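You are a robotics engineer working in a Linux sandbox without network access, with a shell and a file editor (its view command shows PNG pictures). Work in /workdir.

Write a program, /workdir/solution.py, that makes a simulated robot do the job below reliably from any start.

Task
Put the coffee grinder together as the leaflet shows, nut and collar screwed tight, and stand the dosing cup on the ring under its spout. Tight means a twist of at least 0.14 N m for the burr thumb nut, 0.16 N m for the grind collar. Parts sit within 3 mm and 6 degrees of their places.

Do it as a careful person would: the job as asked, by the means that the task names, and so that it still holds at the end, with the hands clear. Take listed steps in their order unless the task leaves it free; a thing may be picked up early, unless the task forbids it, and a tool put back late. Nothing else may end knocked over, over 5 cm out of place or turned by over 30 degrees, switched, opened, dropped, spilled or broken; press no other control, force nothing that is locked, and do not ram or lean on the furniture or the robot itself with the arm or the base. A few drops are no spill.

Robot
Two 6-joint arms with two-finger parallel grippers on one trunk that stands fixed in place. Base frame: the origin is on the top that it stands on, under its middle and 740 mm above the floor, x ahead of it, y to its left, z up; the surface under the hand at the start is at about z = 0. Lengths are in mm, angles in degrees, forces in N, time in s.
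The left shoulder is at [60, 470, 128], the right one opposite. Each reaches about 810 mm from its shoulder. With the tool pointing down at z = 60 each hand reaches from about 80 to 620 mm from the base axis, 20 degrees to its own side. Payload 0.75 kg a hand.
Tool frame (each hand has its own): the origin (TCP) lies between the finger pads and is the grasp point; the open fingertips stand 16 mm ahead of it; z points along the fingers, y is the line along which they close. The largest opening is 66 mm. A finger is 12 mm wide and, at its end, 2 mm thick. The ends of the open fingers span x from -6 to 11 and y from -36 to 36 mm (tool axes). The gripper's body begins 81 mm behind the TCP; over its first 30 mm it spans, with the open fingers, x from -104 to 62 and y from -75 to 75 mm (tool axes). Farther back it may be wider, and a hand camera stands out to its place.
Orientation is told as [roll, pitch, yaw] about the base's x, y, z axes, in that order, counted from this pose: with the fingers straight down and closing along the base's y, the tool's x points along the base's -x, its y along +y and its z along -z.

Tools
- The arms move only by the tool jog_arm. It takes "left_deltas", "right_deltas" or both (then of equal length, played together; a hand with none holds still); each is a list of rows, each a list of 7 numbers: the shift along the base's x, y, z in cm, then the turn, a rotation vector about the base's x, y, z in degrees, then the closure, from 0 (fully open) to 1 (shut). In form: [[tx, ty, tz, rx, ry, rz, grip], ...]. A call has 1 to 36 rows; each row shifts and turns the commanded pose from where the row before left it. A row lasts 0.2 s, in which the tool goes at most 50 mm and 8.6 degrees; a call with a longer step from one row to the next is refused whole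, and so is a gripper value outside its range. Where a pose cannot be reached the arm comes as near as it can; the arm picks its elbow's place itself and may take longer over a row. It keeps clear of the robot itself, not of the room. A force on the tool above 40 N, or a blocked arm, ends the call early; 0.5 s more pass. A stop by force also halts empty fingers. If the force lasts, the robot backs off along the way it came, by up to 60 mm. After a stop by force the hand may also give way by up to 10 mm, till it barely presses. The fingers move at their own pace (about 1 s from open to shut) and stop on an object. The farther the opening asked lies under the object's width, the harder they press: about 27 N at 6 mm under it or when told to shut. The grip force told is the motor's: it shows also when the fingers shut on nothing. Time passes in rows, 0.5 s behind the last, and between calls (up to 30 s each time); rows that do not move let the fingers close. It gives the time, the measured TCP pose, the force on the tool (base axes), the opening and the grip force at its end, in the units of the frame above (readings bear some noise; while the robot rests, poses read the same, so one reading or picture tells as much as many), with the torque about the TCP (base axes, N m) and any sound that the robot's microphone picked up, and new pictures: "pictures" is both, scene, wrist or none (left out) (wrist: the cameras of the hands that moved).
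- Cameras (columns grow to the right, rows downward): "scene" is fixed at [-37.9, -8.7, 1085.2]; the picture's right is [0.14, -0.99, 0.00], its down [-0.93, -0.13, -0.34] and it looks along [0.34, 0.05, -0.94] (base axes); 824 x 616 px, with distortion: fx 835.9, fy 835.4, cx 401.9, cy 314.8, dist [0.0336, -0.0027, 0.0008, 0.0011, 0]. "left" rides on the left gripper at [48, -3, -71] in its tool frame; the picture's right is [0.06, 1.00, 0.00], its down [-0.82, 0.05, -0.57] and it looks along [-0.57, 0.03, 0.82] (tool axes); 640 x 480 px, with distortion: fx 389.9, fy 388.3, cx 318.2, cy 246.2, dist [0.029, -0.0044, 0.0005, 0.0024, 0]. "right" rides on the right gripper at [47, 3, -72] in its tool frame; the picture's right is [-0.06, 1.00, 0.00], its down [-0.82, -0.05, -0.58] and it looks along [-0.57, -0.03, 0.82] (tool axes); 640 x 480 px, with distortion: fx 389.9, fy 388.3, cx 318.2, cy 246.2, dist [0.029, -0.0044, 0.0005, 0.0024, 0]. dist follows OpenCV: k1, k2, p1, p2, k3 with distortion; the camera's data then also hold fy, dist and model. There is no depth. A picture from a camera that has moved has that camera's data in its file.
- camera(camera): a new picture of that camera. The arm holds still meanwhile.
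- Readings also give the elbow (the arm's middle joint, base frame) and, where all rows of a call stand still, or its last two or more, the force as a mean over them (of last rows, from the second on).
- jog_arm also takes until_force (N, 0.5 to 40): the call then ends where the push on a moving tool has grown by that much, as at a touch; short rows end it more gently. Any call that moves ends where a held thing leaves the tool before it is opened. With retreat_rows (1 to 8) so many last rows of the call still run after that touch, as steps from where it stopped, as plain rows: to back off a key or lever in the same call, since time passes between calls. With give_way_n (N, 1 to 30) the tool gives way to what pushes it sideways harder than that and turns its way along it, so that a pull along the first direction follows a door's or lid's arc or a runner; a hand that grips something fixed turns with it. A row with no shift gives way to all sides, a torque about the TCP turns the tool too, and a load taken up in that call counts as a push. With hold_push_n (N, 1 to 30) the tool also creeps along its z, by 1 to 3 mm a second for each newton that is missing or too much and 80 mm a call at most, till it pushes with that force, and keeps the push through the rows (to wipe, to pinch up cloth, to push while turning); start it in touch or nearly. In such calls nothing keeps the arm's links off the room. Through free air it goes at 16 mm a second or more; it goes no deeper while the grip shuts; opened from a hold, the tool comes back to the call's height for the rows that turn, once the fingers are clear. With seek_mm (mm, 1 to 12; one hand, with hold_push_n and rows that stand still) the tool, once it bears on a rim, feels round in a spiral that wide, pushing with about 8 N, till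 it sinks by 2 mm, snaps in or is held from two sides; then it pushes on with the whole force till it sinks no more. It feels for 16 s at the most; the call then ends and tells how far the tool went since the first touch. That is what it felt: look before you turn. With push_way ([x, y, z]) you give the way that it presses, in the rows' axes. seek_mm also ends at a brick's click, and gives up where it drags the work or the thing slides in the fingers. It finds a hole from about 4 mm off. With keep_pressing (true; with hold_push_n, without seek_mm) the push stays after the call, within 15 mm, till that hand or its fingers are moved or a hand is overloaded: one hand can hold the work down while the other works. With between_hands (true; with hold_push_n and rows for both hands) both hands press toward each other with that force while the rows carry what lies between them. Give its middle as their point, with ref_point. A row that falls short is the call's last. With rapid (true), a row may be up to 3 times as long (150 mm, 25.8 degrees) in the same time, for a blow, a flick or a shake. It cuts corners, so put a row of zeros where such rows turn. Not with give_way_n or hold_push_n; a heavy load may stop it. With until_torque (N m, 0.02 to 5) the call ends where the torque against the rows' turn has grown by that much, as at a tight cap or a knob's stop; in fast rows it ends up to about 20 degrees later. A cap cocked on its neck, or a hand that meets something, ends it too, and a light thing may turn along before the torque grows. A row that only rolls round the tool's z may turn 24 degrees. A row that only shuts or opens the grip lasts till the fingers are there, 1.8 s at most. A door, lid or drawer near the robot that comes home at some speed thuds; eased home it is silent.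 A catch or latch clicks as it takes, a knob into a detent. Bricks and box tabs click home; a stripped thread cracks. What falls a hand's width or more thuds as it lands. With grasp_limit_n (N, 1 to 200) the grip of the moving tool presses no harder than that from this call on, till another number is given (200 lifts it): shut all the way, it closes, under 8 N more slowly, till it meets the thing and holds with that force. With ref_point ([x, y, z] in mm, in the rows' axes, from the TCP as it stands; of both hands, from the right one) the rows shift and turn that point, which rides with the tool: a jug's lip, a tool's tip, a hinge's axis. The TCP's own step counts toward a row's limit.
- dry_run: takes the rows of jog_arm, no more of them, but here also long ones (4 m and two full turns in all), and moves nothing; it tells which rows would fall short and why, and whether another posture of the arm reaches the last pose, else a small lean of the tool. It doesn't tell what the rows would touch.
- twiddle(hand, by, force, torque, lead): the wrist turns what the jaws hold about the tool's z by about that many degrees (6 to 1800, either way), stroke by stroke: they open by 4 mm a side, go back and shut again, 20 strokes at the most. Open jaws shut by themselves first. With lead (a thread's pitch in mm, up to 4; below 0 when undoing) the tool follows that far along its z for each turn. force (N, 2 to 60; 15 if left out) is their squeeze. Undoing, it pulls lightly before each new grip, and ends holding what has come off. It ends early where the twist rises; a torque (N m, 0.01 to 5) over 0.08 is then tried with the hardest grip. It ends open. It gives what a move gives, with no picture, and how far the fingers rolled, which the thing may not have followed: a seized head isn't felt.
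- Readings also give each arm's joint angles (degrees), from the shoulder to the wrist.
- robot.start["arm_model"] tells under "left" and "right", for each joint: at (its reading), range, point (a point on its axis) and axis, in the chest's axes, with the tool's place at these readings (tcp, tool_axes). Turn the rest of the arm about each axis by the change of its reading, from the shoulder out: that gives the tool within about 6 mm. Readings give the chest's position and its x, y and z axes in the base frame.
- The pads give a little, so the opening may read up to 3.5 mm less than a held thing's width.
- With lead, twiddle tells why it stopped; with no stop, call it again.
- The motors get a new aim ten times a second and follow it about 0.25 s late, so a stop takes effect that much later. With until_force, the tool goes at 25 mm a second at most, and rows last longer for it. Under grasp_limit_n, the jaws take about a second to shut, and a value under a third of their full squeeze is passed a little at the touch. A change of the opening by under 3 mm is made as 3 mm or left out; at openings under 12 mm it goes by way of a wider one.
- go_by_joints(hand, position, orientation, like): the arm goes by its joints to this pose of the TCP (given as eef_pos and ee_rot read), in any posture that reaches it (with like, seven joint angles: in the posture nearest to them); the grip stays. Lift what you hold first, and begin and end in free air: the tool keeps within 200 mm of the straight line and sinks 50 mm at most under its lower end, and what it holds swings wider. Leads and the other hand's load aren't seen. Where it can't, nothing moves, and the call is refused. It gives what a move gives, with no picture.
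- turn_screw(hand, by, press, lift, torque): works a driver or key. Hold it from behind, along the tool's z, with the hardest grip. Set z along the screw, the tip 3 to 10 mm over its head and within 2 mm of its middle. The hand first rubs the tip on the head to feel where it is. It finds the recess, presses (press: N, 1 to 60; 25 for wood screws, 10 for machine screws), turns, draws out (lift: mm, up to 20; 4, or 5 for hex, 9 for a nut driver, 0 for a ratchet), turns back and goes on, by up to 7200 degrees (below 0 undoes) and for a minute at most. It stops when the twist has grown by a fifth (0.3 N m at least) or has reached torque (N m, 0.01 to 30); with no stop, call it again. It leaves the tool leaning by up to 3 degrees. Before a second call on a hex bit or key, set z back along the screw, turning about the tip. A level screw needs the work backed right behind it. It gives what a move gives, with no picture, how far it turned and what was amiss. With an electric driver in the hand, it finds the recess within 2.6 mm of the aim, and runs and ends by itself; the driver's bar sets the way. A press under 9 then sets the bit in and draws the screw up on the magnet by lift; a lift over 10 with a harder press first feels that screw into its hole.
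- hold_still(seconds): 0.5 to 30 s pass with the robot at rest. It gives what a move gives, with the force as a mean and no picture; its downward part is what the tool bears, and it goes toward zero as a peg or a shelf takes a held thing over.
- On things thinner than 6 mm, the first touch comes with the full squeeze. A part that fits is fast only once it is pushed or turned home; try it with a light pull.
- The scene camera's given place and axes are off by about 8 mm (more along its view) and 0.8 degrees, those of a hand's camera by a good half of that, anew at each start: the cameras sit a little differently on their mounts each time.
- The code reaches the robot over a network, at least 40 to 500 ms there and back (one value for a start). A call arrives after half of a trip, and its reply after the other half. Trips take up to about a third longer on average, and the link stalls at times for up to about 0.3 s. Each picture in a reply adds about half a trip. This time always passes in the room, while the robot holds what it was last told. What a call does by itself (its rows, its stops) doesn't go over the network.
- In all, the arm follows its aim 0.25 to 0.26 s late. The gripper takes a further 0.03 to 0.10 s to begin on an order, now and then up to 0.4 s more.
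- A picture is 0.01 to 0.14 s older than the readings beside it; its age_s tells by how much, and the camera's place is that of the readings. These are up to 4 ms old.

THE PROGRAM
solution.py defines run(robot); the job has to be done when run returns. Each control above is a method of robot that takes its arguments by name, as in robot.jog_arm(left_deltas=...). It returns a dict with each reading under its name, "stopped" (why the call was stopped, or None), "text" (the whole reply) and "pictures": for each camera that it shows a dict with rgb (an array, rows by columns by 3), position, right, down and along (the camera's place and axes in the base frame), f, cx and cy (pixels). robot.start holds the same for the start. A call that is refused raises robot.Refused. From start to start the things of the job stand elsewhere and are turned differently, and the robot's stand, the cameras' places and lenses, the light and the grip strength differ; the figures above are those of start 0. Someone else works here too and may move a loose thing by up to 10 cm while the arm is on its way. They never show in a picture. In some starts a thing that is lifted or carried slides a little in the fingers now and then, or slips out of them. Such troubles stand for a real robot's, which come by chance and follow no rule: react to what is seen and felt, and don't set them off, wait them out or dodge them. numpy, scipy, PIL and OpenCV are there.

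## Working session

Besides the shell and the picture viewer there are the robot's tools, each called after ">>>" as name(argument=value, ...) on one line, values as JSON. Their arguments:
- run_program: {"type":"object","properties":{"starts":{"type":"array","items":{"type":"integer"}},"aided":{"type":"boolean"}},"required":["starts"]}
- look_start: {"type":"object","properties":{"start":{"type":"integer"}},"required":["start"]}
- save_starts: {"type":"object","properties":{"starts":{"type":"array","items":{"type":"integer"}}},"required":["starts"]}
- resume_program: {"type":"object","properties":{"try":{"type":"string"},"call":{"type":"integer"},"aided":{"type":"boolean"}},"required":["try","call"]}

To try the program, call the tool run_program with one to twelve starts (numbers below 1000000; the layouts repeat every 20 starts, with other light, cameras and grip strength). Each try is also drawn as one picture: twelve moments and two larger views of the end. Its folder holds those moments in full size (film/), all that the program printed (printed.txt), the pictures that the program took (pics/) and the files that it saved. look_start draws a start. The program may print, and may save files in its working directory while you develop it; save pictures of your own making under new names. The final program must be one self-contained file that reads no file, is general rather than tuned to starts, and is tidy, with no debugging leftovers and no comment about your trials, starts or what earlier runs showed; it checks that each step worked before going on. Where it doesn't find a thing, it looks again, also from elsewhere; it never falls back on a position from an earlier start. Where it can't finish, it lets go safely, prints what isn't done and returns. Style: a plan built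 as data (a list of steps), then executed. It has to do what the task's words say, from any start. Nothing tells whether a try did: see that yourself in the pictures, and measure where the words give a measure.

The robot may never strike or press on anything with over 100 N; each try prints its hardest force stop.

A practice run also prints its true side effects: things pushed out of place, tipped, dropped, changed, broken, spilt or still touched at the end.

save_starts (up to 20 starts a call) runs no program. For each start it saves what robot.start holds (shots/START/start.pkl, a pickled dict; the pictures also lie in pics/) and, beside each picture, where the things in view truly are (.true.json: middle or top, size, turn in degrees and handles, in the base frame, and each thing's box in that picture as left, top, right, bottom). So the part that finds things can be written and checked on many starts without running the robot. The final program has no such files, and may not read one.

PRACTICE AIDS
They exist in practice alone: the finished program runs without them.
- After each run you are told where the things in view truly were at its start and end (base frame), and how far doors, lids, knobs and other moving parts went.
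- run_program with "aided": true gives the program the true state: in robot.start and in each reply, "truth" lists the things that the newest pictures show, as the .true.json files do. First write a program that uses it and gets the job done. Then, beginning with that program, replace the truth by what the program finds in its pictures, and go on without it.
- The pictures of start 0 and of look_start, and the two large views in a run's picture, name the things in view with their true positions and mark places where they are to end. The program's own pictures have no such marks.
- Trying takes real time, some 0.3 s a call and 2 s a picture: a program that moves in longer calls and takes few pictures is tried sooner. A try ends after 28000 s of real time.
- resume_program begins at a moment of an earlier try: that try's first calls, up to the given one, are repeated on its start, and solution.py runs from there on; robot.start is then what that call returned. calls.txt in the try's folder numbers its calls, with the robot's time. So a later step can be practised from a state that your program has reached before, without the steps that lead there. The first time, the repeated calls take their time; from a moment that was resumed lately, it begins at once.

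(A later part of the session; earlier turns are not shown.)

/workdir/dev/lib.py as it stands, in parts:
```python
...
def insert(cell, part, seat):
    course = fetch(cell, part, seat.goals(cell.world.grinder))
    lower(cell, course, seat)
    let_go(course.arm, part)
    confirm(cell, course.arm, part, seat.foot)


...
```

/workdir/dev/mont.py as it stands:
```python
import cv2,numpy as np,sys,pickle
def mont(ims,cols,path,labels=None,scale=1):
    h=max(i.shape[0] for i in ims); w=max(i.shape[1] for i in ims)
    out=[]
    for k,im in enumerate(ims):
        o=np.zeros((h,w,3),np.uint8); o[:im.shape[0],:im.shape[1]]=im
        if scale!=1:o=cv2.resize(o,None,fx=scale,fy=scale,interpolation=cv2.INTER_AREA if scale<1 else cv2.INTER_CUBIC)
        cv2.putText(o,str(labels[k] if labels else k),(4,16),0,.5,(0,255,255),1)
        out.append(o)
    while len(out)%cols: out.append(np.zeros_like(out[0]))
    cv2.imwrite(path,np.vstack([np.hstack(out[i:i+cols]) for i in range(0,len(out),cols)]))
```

```bash
cd /workdir; sed -n 1,560p dev/final_a.py
```

```text
"""Assembles the coffee grinder with two arms and their wrist cameras.

Edge models of the things are fitted to the pictures. One least-squares map holds the places
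of the things and the errors of the arms and cameras. PLAN, at the end, lists the steps.
Lengths are in mm, joint angles in radians, other angles in degrees.
"""
from contextlib import suppress
from copy import copy
from dataclasses import dataclass, field
from functools import cached_property, partial
from itertools import product
from operator import itemgetter

import cv2
import numpy as np
from scipy.linalg import block_diag
from scipy.spatial.transform import Rotation

DEG = np.pi / 180
X, Y, Z = np.eye(3)


class Trouble(Exception):
    """A step, or one try at it, did not work."""


MISHAPS = Trouble, ValueError, cv2.error


# ---------------------------------------------------------------- rigid motions

def norm(v):
    return np.linalg.norm(v, axis=-1)


def unit(v):
    return v / np.maximum(norm(v), 1e-9)[..., None]


def frame(rotation, position):
    T = np.eye(4)
    T[:3, :3], T[:3, 3] = rotation, position
    return T


def shift(position):
    return frame(np.eye(3), position)


def exp(twist):
    return frame(cv2.Rodrigues(np.float64(twist[3:]))[0], twist[:3])


def log(T):
    return np.concatenate([T[:3, 3], Rotation.from_matrix(T[:3, :3]).as_rotvec()])


def turn(axis, degrees):
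    return exp(np.r_[0, 0, 0, axis * degrees * DEG])


def inv(T):
    return frame(T[:3, :3].T, -T[:3, :3].T @ T[:3, 3])


def apply(T, points):
    return np.asarray(points, float) @ T[:3, :3].T + T[:3, 3]


def adjoint(T):
    R, (x, y, z) = T[:3, :3], T[:3, 3]
    A = np.zeros((6, 6))
    A[:3, :3] = A[3:, 3:] = R
    A[:3, 3:] = np.array([[0, -z, y], [z, 0, -x], [-y, x, 0]]) @ R
    return A


def spread(across, along, lean, spin):
    """Standard deviations of a pose, across and along its z axis."""
    return np.array([across, across, along, lean * DEG, lean * DEG, spin * DEG])


def bearing(v):
    return np.arctan2(v[1], v[0]) / DEG


def between(a, b):
    return np.arccos(np.clip(unit(a) @ unit(b), -1, 1)) / DEG


def upright(pose):
    return pose[2, 2] > .99


def tool_pose(position, yaw, tilt):
    """Fingers down, then tipped about their closing line to point towards the yaw."""
    return shift(position) @ turn(Z, yaw) @ turn(Y, 180 - tilt)


# ---------------------------------------------------------------- kinematics

SIDE = {"left": 1, "right": -1}
UPPER_ARM, FOREARM, HAND = np.array([59.5, 0, 300]), 300, 199.8
JOINT_AXES = (2, 1, 1, 2, 1, 2)
JOINT_STEPS = (0 * Z, 0 * Z, UPPER_ARM, FOREARM * Z, 0 * Z, HAND * Z)
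JOINT_RANGE = np.array([[-150, -85, 30, -130, 15, -165], [150, 66, 160, 130, 122, 165]]) * DEG


def chain(q):
    """The frames of the joints, from the shoulder, for one or many postures."""
    q = np.asarray(q)
    frames, T = [], np.eye(4)
    for joint, (axis, step) in enumerate(zip(JOINT_AXES[:q.shape[-1]], JOINT_STEPS)):
        M = np.tile(shift(step), q.shape[:-1] + (1, 1))
        i, j = (axis + 1) % 3, (axis + 2) % 3
        M[..., i, i] = M[..., j, j] = np.cos(q[..., joint])
        M[..., j, i] = np.sin(q[..., joint])
        M[..., i, j] = -M[..., j, i]
        T = T @ M
        frames.append(T)
    return frames


def posture(T):
    """The elbow-up joint angles for one or many tool poses seen from the shoulder; NaN if out of reach."""
    x, y, z = np.moveaxis(T[..., :3, 3] - HAND * T[..., :3, 2], -1, 0)
    upper, crook = norm(UPPER_ARM), np.arctan2(UPPER_ARM[0], UPPER_ARM[2])
    cosine = (x * x + y * y + z * z - upper ** 2 - FOREARM ** 2) / (2 * upper * FOREARM)
    bend = np.arccos(np.where(abs(cosine) <= 1, cosine, np.nan))
    lift = np.arctan2(np.hypot(x, y), z) - crook - np.arctan2(FOREARM * np.sin(bend), upper + FOREARM * cosine)
    arm = [np.arctan2(y, x), lift, bend + crook]
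    M = chain(np.stack(arm, -1))[-1].swapaxes(-1, -2) @ T
    wrist = [np.arctan2(M[..., 1, 2], M[..., 0, 2]), np.arccos(np.clip(M[..., 2, 2], -1, 1)),
             np.arctan2(M[..., 2, 1], -M[..., 2, 0])]
    return np.stack(arm + wrist, -1)


def comfort(q):
    """By how many degrees a posture keeps within the joints' ranges; NaN if it is out of reach."""
    return np.minimum(q - JOINT_RANGE[0], JOINT_RANGE[1] - q).min(-1) / DEG


class Rig:
    """Where an arm and its camera truly are: errors of its base, joint zeros and camera mount."""
    SIGMA = np.r_[spread(5, 4, .6, .6), np.array([.8, .8, 1.2, 3, 2.5, 2]) * DEG, spread(4, 8, 1, 1)]

    def __init__(self, hand):
        side = SIDE[hand]
        self.shoulder = np.array([60, 470 * side, 127.9])
        along, right = unit(np.array([-.574, .035 * side, .818])), np.array([.06 * side, .998, 0])
        down = unit(np.cross(along, right))
        self.design = frame(np.c_[np.cross(down, along), down, along], [47.5, -2.9 * side, -72])
        self.correct(np.zeros(18))

    def correct(self, errors):
        self.errors = errors
        self.base = shift(self.shoulder) @ exp(errors[:6])
        self.mount = self.design @ exp(errors[12:])

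    def frames(self, q):
        return [self.base @ T for T in chain(q + self.errors[6:12])]

    def tool(self, q):
        return self.frames(q)[-1]

    def joints(self, T):
        return posture(inv(self.base) @ T) - self.errors[6:12]

    def twists(self, q):
        """The tool pose and its world twists for the errors of the base and of each joint."""
        frames = np.array(self.frames(q))
        axes = frames[range(6), :3, JOINT_AXES]
        joints = np.hstack([np.cross(frames[:, :3, 3], axes), axes]).T
        return frames[-1], np.hstack([adjoint(shift(self.base[:3, 3])), joints])


# ---------------------------------------------------------------- shapes
# A shape tells its edges as seen from an eye (rows of a point and a direction), the signed
# distance of points from its surface, some points of its skin, the attitudes it can rest in,
# and how far its sizes may be off (flaw).

def circle(centre, radius, count):
    angle = (np.arange(count) + .5) * 2 * np.pi / count
    out = np.c_[np.cos(angle), np.sin(angle), 0 * angle]
    return np.hstack([centre + radius * out, np.cross(Z, out)])


def segment(a, b, count):
    a, b = np.asarray(a, float), np.asarray(b, float)
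    share = (np.arange(count)[:, None] + .5) / count
    return np.hstack([a + (b - a) * share, np.tile(unit(b - a), (count, 1))])


def flanks(centre, low, high, eye, count):
    """The two outlines of a cone given by its (radius, height) at both ends."""
    (r0, z0), (r1, z1), e = low, high, eye - centre
    cosine = (r0 + (r0 - r1) * (z0 - e[2]) / (z1 - z0)) / max(norm(e[:2]), 1e-6)
    if abs(cosine) >= 1:
        return []
    angles = np.arctan2(e[1], e[0]) + np.array([1, -1]) * np.arccos(cosine)
    ways = np.c_[np.cos(angles), np.sin(angles), 0 * angles]
    return [segment(centre + r0 * u + z0 * Z, centre + r1 * u + z1 * Z, count) for u in ways]


def capsule_distance(points, a, b, radius):
    a, b = np.asarray(a, float), np.asarray(b, float)
    share = np.clip((points - a) @ (b - a) / ((b - a) @ (b - a)), 0, 1)
    return norm(points - a - share[..., None] * (b - a)) - radius


class Box:
    """A box with rounded edges."""
    flaw = 1.5

    def __init__(self, centre, half, fillet):
        self.centre, self.core, self.fillet = np.array(centre, float), np.array(half) - fillet, fillet
        self.radius, self.widest = norm(np.array(half)), max(half)
        steps = np.array(list(product((-1, -.5, 0, .5, 1), repeat=3)))
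        self.skin = self.centre + steps[(abs(steps) == 1).sum(1) >= 2] * half
        self.rests = [turn(Z, yaw) for yaw in range(0, 180, 15)]

    def edges(self, eye):
        lines = []
        for axis, si, sj in product(range(3), (1, -1), (1, -1)):
            i, j = (axis + 1) % 3, (axis + 2) % 3
            middle = self.centre.copy()
            middle[[i, j]] += self.core[[i, j]] * (si, sj)
            e, half = (eye - middle)[[i, j]], self.core[axis] * np.eye(3)[axis]
            opening = np.arccos(min(self.fillet / norm(e), 1))
            for angle in np.arctan2(e[1], e[0]) + np.array([opening, -opening]):
                if np.cos(angle) * si > 0 and np.sin(angle) * sj > 0:
                    middle[[i, j]] += self.fillet * np.cos(angle), self.fillet * np.sin(angle)
                    lines.append(segment(middle - half, middle + half, 1 + int(self.core[axis] / 4)))
                    break
        return np.vstack(lines)

    def distance(self, points):
        over = abs(points - self.centre) - self.core
        return norm(np.maximum(over, 0)) + np.minimum(over.max(-1), 0) - self.fillet


class Leaflet(Box):
    """A leaning sheet that faces the robot; the box behind it takes in its props."""

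    def __init__(self):
        super().__init__([90, 0, 148.5], [90, 210, 148.5], 1)
        self.skin = self.skin[self.skin[:, 0] == 0]
        self.rests = [turn(Z, yaw) @ turn(Y, 26.8) for yaw in range(-50, 51, 10)]

    def edges(self, eye):
        corners = np.array([(0, -210, 0), (0, 210, 0), (0, 210, 297), (0, -210, 297)])
        return np.vstack([segment(a, b, 40) for a, b in zip(corners, np.roll(corners, 1, 0))])


class Turned:
    """A body of revolution: its (radius, height) outline, and which corners and sides show."""
    GRID, PAD = 5, 6
    flaw, ends = .12, [np.eye(4)]

    def __init__(self, outline, rims, sides, overturns=True):
        self.outline, self.rims, self.sides = np.array(outline, float), rims, sides
        self.widest, self.height = self.outline.max(0)
        self.centre, self.radius = Z * self.height / 2, np.hypot(self.widest, self.height / 2)
        hull = cv2.convexHull(np.float32(np.vstack([self.outline, [(0, 0), (0, self.height)]])))[:, 0]
        self.skin = np.vstack([circle(z * Z, r, 12)[:, :3] for r, z in hull if r > 0])
        self.rests = [np.eye(4)]
        for a, b in zip(hull, np.roll(hull, -1, 0)):
            along = unit(b - a)
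            if max(a[0], b[0]) > 0 and min(a[1], b[1]) < self.height and norm(b - a) > 9 and along[0] < .9:
                self.rests += [turn(Z, yaw) @ turn(Y, bearing(along)) for yaw in range(0, 360, 15)]
        self.rests += [turn(Y, 180)] * overturns

    def edges(self, eye):
        corners = self.outline
        lines = [circle(corners[i, 1] * Z, corners[i, 0], int(24 + corners[i, 0])) for i in self.rims]
        for i in self.sides:
            count = 3 + int(abs(corners[i + 1, 1] - corners[i, 1]) / 3)
            lines += flanks(0 * Z, corners[i], corners[i + 1], eye, count)
        return np.vstack(lines)

    @cached_property
    def distances(self):
        size = np.int32((np.array([self.height, self.widest]) + 2 * self.PAD) * self.GRID)
        solid = np.zeros(size, np.uint8)
        cv2.fillPoly(solid, [np.int32((self.outline + (0, self.PAD)) * self.GRID * 8)], 1, shift=3)
        outside, inside = (cv2.distanceTransform(m, cv2.DIST_L2, 0) for m in (1 - solid, solid))
        return (outside - np.maximum(inside - 1, 0)) / self.GRID

    def distance(self, points):
        cell = np.stack([points[..., 2] + self.PAD, norm(points[..., :2])], -1) * self.GRID
        near = np.clip(cell, 0, np.array(self.distances.shape) - 1)
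        i = np.rint(near).astype(int)
        beyond = norm(cell - near) / self.GRID
        value = self.distances[i[..., 0], i[..., 1]]
        return np.where(beyond > 0, np.maximum(np.hypot(value, beyond), value + .7 * beyond), value)


class Coil(Turned):
    """A spring, alike at both ends. Only its outline gives edges, since its turns would pass for rims."""
    PITCH, flaw = 3.05, .35

    def __init__(self, radius, height):
        super().__init__([(0, 0), (radius, 0), (radius, height), (0, height)], [], [], overturns=False)
        self.rests, self.ends = self.rests[:13], [np.eye(4), shift(height * Z) @ turn(Y, 180)]

    def edges(self, eye):
        low, high = 1.5, self.height - .9
        lines = flanks(0 * Z, (self.widest, low), (self.widest, high), eye, 16)
        for z, way in ((low, -1), (high, 1)):
            rim = circle(z * Z, self.widest, 24)
            facing = ((eye - rim[:, :3]) * rim[:, :3] * (1, 1, 0)).sum(1) > 0
            lines.append(rim[facing != ((eye[2] - z) * way > 0)])
        return np.vstack(lines)

    def front(self, eye):
        """Points on the side that faces the eye, each with the phase of the winding there."""
        angles, heights = np.meshgrid(bearing(eye) * DEG + np.linspace(-.8, .8, 5), np.arange(3, self.height - 2, .5))
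        points = np.stack([self.widest * np.cos(angles), self.widest * np.sin(angles), heights,
                           2 * np.pi * heights / self.PITCH - angles], -1)
        return points.reshape(-1, 4)


class Grinder:
    """The grinder about the foot of its axis, with its spout towards -y, and the parts fitted so far."""
    SEAT, FLOOR, POCKET_FLOOR, SHAFT_TOP = 146.1, 126.9, 133.1, 169.3
    POCKETS = [apply(turn(Z, angle), 24 * X) for angle in (90, 210, 330)]
    RING = np.array([0, -93.3, 10.3])
    SPOUT = [(0, -50, 104), (0, -83, 99), (0, -91, 89)]
    plate = Box([0, -28.6, 5.5], [61.1, 106.3, 4.8], 2)
    body = Box([0, 9.8, 68], [57.7, 64.5, 59], 12.2)
    seat = Turned([(0, 120), (31.9, 120), (31.9, SEAT), (16.55, SEAT), (16.55, FLOOR), (3.85, FLOOR),
                   (3.85, SHAFT_TOP - .6), (3.2, SHAFT_TOP), (0, SHAFT_TOP)], rims=[2, 3, 4, 6], sides=[])
    centre, widest, flaw = np.array([0, -20., 70]), 60, .12

    def __init__(self):
        self.parts, self.skin = [], np.vstack([self.plate.skin, self.body.skin, self.seat.skin])
        self.radius, self.height = 150, self.SHAFT_TOP

    def add(self, shape, foot):
        self.parts.append((shape, foot))
        self.skin = np.vstack([self.skin, shape.skin + foot])
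        self.radius, self.height = norm(self.skin - self.centre).max(), self.skin[:, 2].max()

    def edges(self, eye):
        lines = [part.edges(eye) for part in (self.plate, self.body, self.seat)]
        lines += [shape.edges(eye - foot) + np.r_[foot, 0, 0, 0] for shape, foot in self.parts]
        lines += [circle(self.RING, radius, 40) for radius in (27.95, 30.85)]
        for pocket in self.POCKETS:
            lines += [circle(pocket + z * Z, 5.2, 20) for z in (self.SEAT, self.POCKET_FLOOR)]
        return np.vstack(lines + flanks(0 * Z, (3.85, 136), (3.85, 167), eye, 10))

    def distance(self, points):
        seat, depth = self.seat.distance(points), points[..., 2] - self.POCKET_FLOOR
        for pocket in self.POCKETS:
            seat = np.maximum(seat, np.minimum(5.2 - norm(points[..., :2] - pocket[:2]), depth))
        spout = [capsule_distance(points, a, b, 10.5) for a, b in zip(self.SPOUT, self.SPOUT[1:])]
        parts = [shape.distance(points - foot) for shape, foot in self.parts]
        return np.min([self.plate.distance(points), self.body.distance(points), seat] + spout + parts, axis=0)


class Fingers:
    """The fingers at one opening, in the tool frame."""
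    TIP = 16.4
    centre, radius, widest, flaw = np.array([3., 0, 0]), 60, 60, .12

    def __init__(self, opening):
        self.opening = opening

    def corners(self, side, depth):
        """The cross-section of a finger at this depth behind its tip."""
        x = (-1.5 - .366 * depth, 8.25 + .201 * depth)
        y = (self.opening / 2 - .08 + .102 * depth, self.opening / 2 + 2.02 + .438 * depth)
        return np.array([(x[i], side * y[j], self.TIP - depth) for i, j in ((0, 0), (1, 0), (1, 1), (0, 1))])

    def edges(self, eye):
        lines = []
        for side in (1, -1):
            at = self.corners
            lines += [segment(at(side, 2)[0], at(side, 55)[0], 24), segment(at(side, 1)[2], at(side, 26)[2], 16),
                      segment(at(side, 0)[0] + X, at(side, 0)[1] - X, 8)]
        return np.vstack(lines)

    def distance(self, points):
        return np.full(points.shape[:-1], np.inf)

    def hulls(self):
        return [np.vstack([self.corners(side, 0), self.corners(side, 60), self.corners(side, 75)[0],
                           (10, side * (self.opening / 2 + 60), -55)]) for side in (1, -1)]


SPRING = Coil(4.55, 25.8)
CONE = Turned([(4, 0), (12.6, 0), (12.6, 4.7), (8.85, 18.3), (8.85, 34), (4, 34)], rims=[0, 1, 4, 5], sides=[1, 2, 3])
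NUT = Turned([(0, 9), (4.4, 9), (4.4, .5), (9.95, .5), (9.95, 13.4), (8.6, 15.1), (0, 15.1)],
             rims=[2, 3, 4, 5], sides=[3])
RING = Turned([(12.6, .5), (16, .5), (16, 20.2), (28.7, 20.2), (28.7, 29.7), (15.8, 29.7)],
              rims=[0, 1, 3, 4, 5], sides=[1, 3])
COLLAR = Turned([(32.5, 0), (36.1, 0), (36.1, 35.5), (28.75, 35.5), (28.75, 51.6), (21.65, 51.6), (21.65, 33.5),
                 (32.5, 32.5)], rims=[1, 2, 3, 4, 5, 6], sides=[1, 3])
HOPPER = Turned([(15, .5), (20.8, .5), (20.8, 12.1), (28.75, 12.1), (28.75, 67.9), (25.7, 67.9), (25.7, 15)],
                rims=[1, 3, 4, 5], sides=[1, 3])
LID = Turned([(0, .5), (25.2, .5), (25.2, 7.3), (29, 7.3), (29, 10.2), (8.85, 10.2), (8.85, 25.8), (7, 28), (0, 28)],
             rims=[1, 3, 4, 5, 6, 7], sides=[1, 5])
CUP = Turned([(0, .3), (27, .3), (26.8, 57.7), (26, 57.7), (24, 2), (0, 2)], rims=[1, 2], sides=[1],
             overturns=False)


# ---------------------------------------------------------------- fitting edge models to pictures

class Picture:
    """A wrist picture with the joint angles of both arms at that time."""
    TONES = np.float32([[.33, .33, .33], [-.5, 1, -.5], [.45, 0, -.45]])
    BINS = 8

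    def __init__(self, data, hand, joints):
        self.rgb, self.hand, self.joints = data["rgb"], hand, joints
        self.focal = np.array([data["f"], data["fy"]])
        self.middle = np.array([data["cx"], data["cy"]])
        self.lens = np.array(data["dist"])
        self.free = np.ones(self.rgb.shape[:2], np.uint8)

    @cached_property
    def tone(self):
        """Log brightness, greenness and warmth."""
        return np.log(cv2.GaussianBlur(np.float32(self.rgb), (0, 0), .7) + 30) @ self.TONES.T

    @cached_property
    def texture(self):
        return self.tone[..., 0] - cv2.GaussianBlur(self.tone[..., 0], (0, 0), 3)

    @cached_property
    def hues(self):
        """The same picture with edges by colour alone, for a thing whose highlights outshine its outline."""
        twin = copy(self)
        twin.texture, twin.tone = self.texture, cv2.GaussianBlur(self.tone * np.float32([0, 8, 3]), (0, 0), 1.5)
        twin.__dict__.pop("ridges", None)
        return twin

    @cached_property
    def ridges(self):
        """How well each pixel bears out an edge, for each direction of the edge's normal."""
        gx, gy = (cv2.Sobel(self.tone, cv2.CV_32F, *order, scale=1 / 8) for order in ((1, 0), (0, 1)))
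        xx, xy, yy = (gx * gx).sum(2), (gx * gy).sum(2), (gy * gy).sum(2)
        maps = []
        for angle in np.arange(self.BINS) * 2 * np.pi / self.BINS:
            aligned = np.maximum((xx - yy) * float(np.cos(angle)) + 2 * xy * float(np.sin(angle)), 0)
            strength = (aligned / (xx + yy + .025 ** 2)) ** 2
            maps.append(np.uint8(255 * cv2.GaussianBlur(strength, (0, 0), 1)) * self.free)
        return np.array(maps)

    @cached_property
    def table_tone(self):
        """The tones that the bare table would have, on a coarse grid."""
        tones = self.tone[4::8, 4::8]
        green = (tones[..., 1] > .06) & (abs(tones[..., 2]) < .1) & (self.free[4::8, 4::8] > 0)
        usual = np.median(tones[green] if green.any() else tones.reshape(-1, 3), axis=0)
        weight = np.float32(np.dstack([green & (abs(tones[..., 0] - usual[0]) < .4)] * 3))
        total, share = (cv2.GaussianBlur(image, (0, 0), 4) for image in (tones * weight, weight))
        return (total + .02 * usual) / (share + .02)

    def coloured(self, colours):
        """The pixels whose tones, counted from the table's, lie within the bounds of one of the colours."""
        tone = self.tone - cv2.resize(self.table_tone, self.free.shape[::-1])
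        return np.max([cv2.inRange(tone, *np.float64(bounds).T.copy()) for bounds in colours], axis=0) & self.free

    def project(self, points):
        depth = np.maximum(points[..., 2], 1.)
        x, y = np.clip(points[..., 0] / depth, -2, 2), np.clip(points[..., 1] / depth, -2, 2)
        r, (k1, k2, p1, p2, _) = x * x + y * y, self.lens
        gain = 1 + k1 * r + k2 * r * r
        return np.stack([x * gain + 2 * p1 * x * y + p2 * (r + 2 * x * x),
                         y * gain + p1 * (r + 2 * y * y) + 2 * p2 * x * y], -1) * self.focal + self.middle

    def rays(self, pixels):
        plain = (np.float64(pixels).reshape(-1, 1, 2) - self.middle) / self.focal
        xy = cv2.undistortPoints(plain, np.eye(3), self.lens).reshape(-1, 2)
        return unit(np.c_[xy, np.ones(len(xy))])

    def read(self, image, pixels):
        i = np.rint(pixels).astype(int)
        return image[i[..., 1].clip(0, image.shape[0] - 1), i[..., 0].clip(0, image.shape[1] - 1)]

    def usable(self, pixels):
        inside = (pixels > 3) & (pixels < np.array(self.free.shape[::-1]) - 4)
        return inside.all(-1) & (self.read(self.free, pixels) > 0)

    def hide(self, mask, points, margin):
        """Blanks the outline of these points, given in the camera's frame."""
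        points = points[points[:, 2] > 5]
        if len(points) > 2:
            hull = cv2.convexHull(np.int32(self.project(points)))
            cv2.fillPoly(mask, [hull], 0)
            cv2.polylines(mask, [hull], True, 0, 2 * margin + 1)

    def offsets(self, pixels, normals, width):
        """How far the nearest edge lies along each normal, and how far it can be trusted."""
        reach = int(2.5 * width + 1.5)
        steps = np.arange(-reach - 2., reach + 3)
        line = pixels[:, None] + steps[:, None] * normals[:, None]
        sideways = normals[:, None, ::-1] * (1, -1)
        profile = sum(cv2.remap(self.tone, np.float32(line + k * sideways), None, cv2.INTER_LINEAR,
                                borderMode=cv2.BORDER_REPLICATE) for k in (-1.5, 0, 1.5)) / 3
        slope = norm(profile[:, 2:] - profile[:, :-2]) / 2
        before, here, after = slope[:, :-2], slope[:, 1:-1], slope[:, 2:]
        peak = (here > before) & (here >= after) & self.usable(line[:, 2:-2])
        place = steps[2:-2] + peak * (before - after) / np.minimum(before - 2 * here + after, -1e-9) / 2
        weight = (peak * here ** 2 / (here ** 2 + .03 ** 2) * np.sqrt(here / .1).clip(0, 1.5)
                  * np.exp(-.5 * (place / width) ** 2))
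        total = weight.sum(1)
        return (weight * place).sum(1) / (total + 1e-12), total / (total + .15)


RAY_STEPS = np.cumsum(np.linspace(.6, 9, 50))


def unhidden(rows, pose, blockers):
    """The rows whose points, given in the frame of a pose, no (shape, pose) pair hides from the camera."""
    for blocker, where in blockers:
        start = apply(inv(where) @ pose, rows[:, :3])
        towards = inv(where)[:3, 3] - start
        way, length = unit(towards), norm(towards)
        closest = ((blocker.centre - start) * way).sum(1).clip(0, length)
        near = np.flatnonzero(norm(start + closest[:, None] * way - blocker.centre) < blocker.radius)
        if len(near):
            steps = np.maximum(closest[near] - blocker.radius, 0)[:, None] + RAY_STEPS
            steps = np.minimum(steps, length[near, None])[:, :int(12 + 3.2 * blocker.radius ** .5)]
            gaps = blocker.distance(start[near, None] + steps[..., None] * way[near, None])
            hit = (gaps < np.minimum(.06 * steps * (where is not pose), 2.5) - .25).any(1)
            rows = np.delete(rows, near[hit], axis=0)
    return rows[apply(pose, rows[:, :3])[:, 2] > 20]


def visible_edges(shape, pose, others):
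    itself = [] if isinstance(shape, Coil) else [(shape, pose)]
    return unhidden(shape.edges(inv(pose)[:3, 3]), pose, itself + list(others))


def imaged(picture, pose, lines):
    """The pixels of edges and their normals in the picture."""
    pixels = picture.project(apply(pose, lines[:, :3]))
    along = unit(picture.project(apply(pose, lines[:, :3] + .1 * lines[:, 3:])) - pixels)
    return pixels, along[:, ::-1] * (1, -1)


def pixel_slopes(picture, pose, points, normals):
    """How far points move along the normals in the picture for a twist of their body."""
    seen = apply(pose, points)
    scaled = normals * picture.focal / seen[:, 2:]
    slope = np.c_[scaled, -(scaled * seen[:, :2]).sum(1) / seen[:, 2]] @ pose[:3, :3]
    return np.hstack([slope, np.cross(points, slope)])


@dataclass
class Fit:
    """A pose in the camera's frame; the picture asks for rows @ twist = values."""
    pose: np.ndarray
    rows: np.ndarray
    values: np.ndarray
    support: float
    count: int
    surprise: float
```

```bash
cd /workdir; for r in 039_start100 039_start106; do ls runs/$r/pics | grep png | sort -n | tail -22 | tr '\n' ' '; echo; done; python3 - <<'E'
import sys,glob,cv2,numpy as np,os
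sys.path.insert(0,'/workdir/dev')
from mont import mont
ims=[];L=[]
for r in ('039_start100','039_start106'):
    fs=sorted(glob.glob(f'/workdir/runs/{r}/pics/*.png'),key=lambda f:int(os.path.basename(f).split('_')[0]))
    for f in [fs[i] for i in (-22,-18,-14,-12,-2,-1)]:
        im=cv2.imread(f)[::-1,::-1]
        ims.append(cv2.resize((255*(im/255.)**.75).astype(np.uint8),(400,300)));L.append(r[-3:]+os.path.basename(f))
mont(ims,3,'/workdir/pics/a.png',labels=L)
E
```

```text
1206_right.png 1208_right.png 1213_right.png 1215_right.png 1217_right.png 1219_left.png 1222_right.png 1229_right.png 1230_right.png 1235_right.png 1237_right.png 1239_right.png 1242_right.png 1244_right.png 1251_right.png 1253_right.png 1255_right.png 1257_left.png 1260_right.png 1263_right.png 1267_right.png 1272_right.png 
1128_right.png 1130_right.png 1134_right.png 1136_right.png 1138_right.png 1140_left.png 1145_right.png 1149_right.png 1150_right.png 1155_right.png 1158_left.png 1160_left.png 1163_left.png 1165_left.png 1173_left.png 1175_left.png 1177_left.png 1179_right.png 1184_left.png 1187_left.png 1191_left.png 1196_left.png 
```

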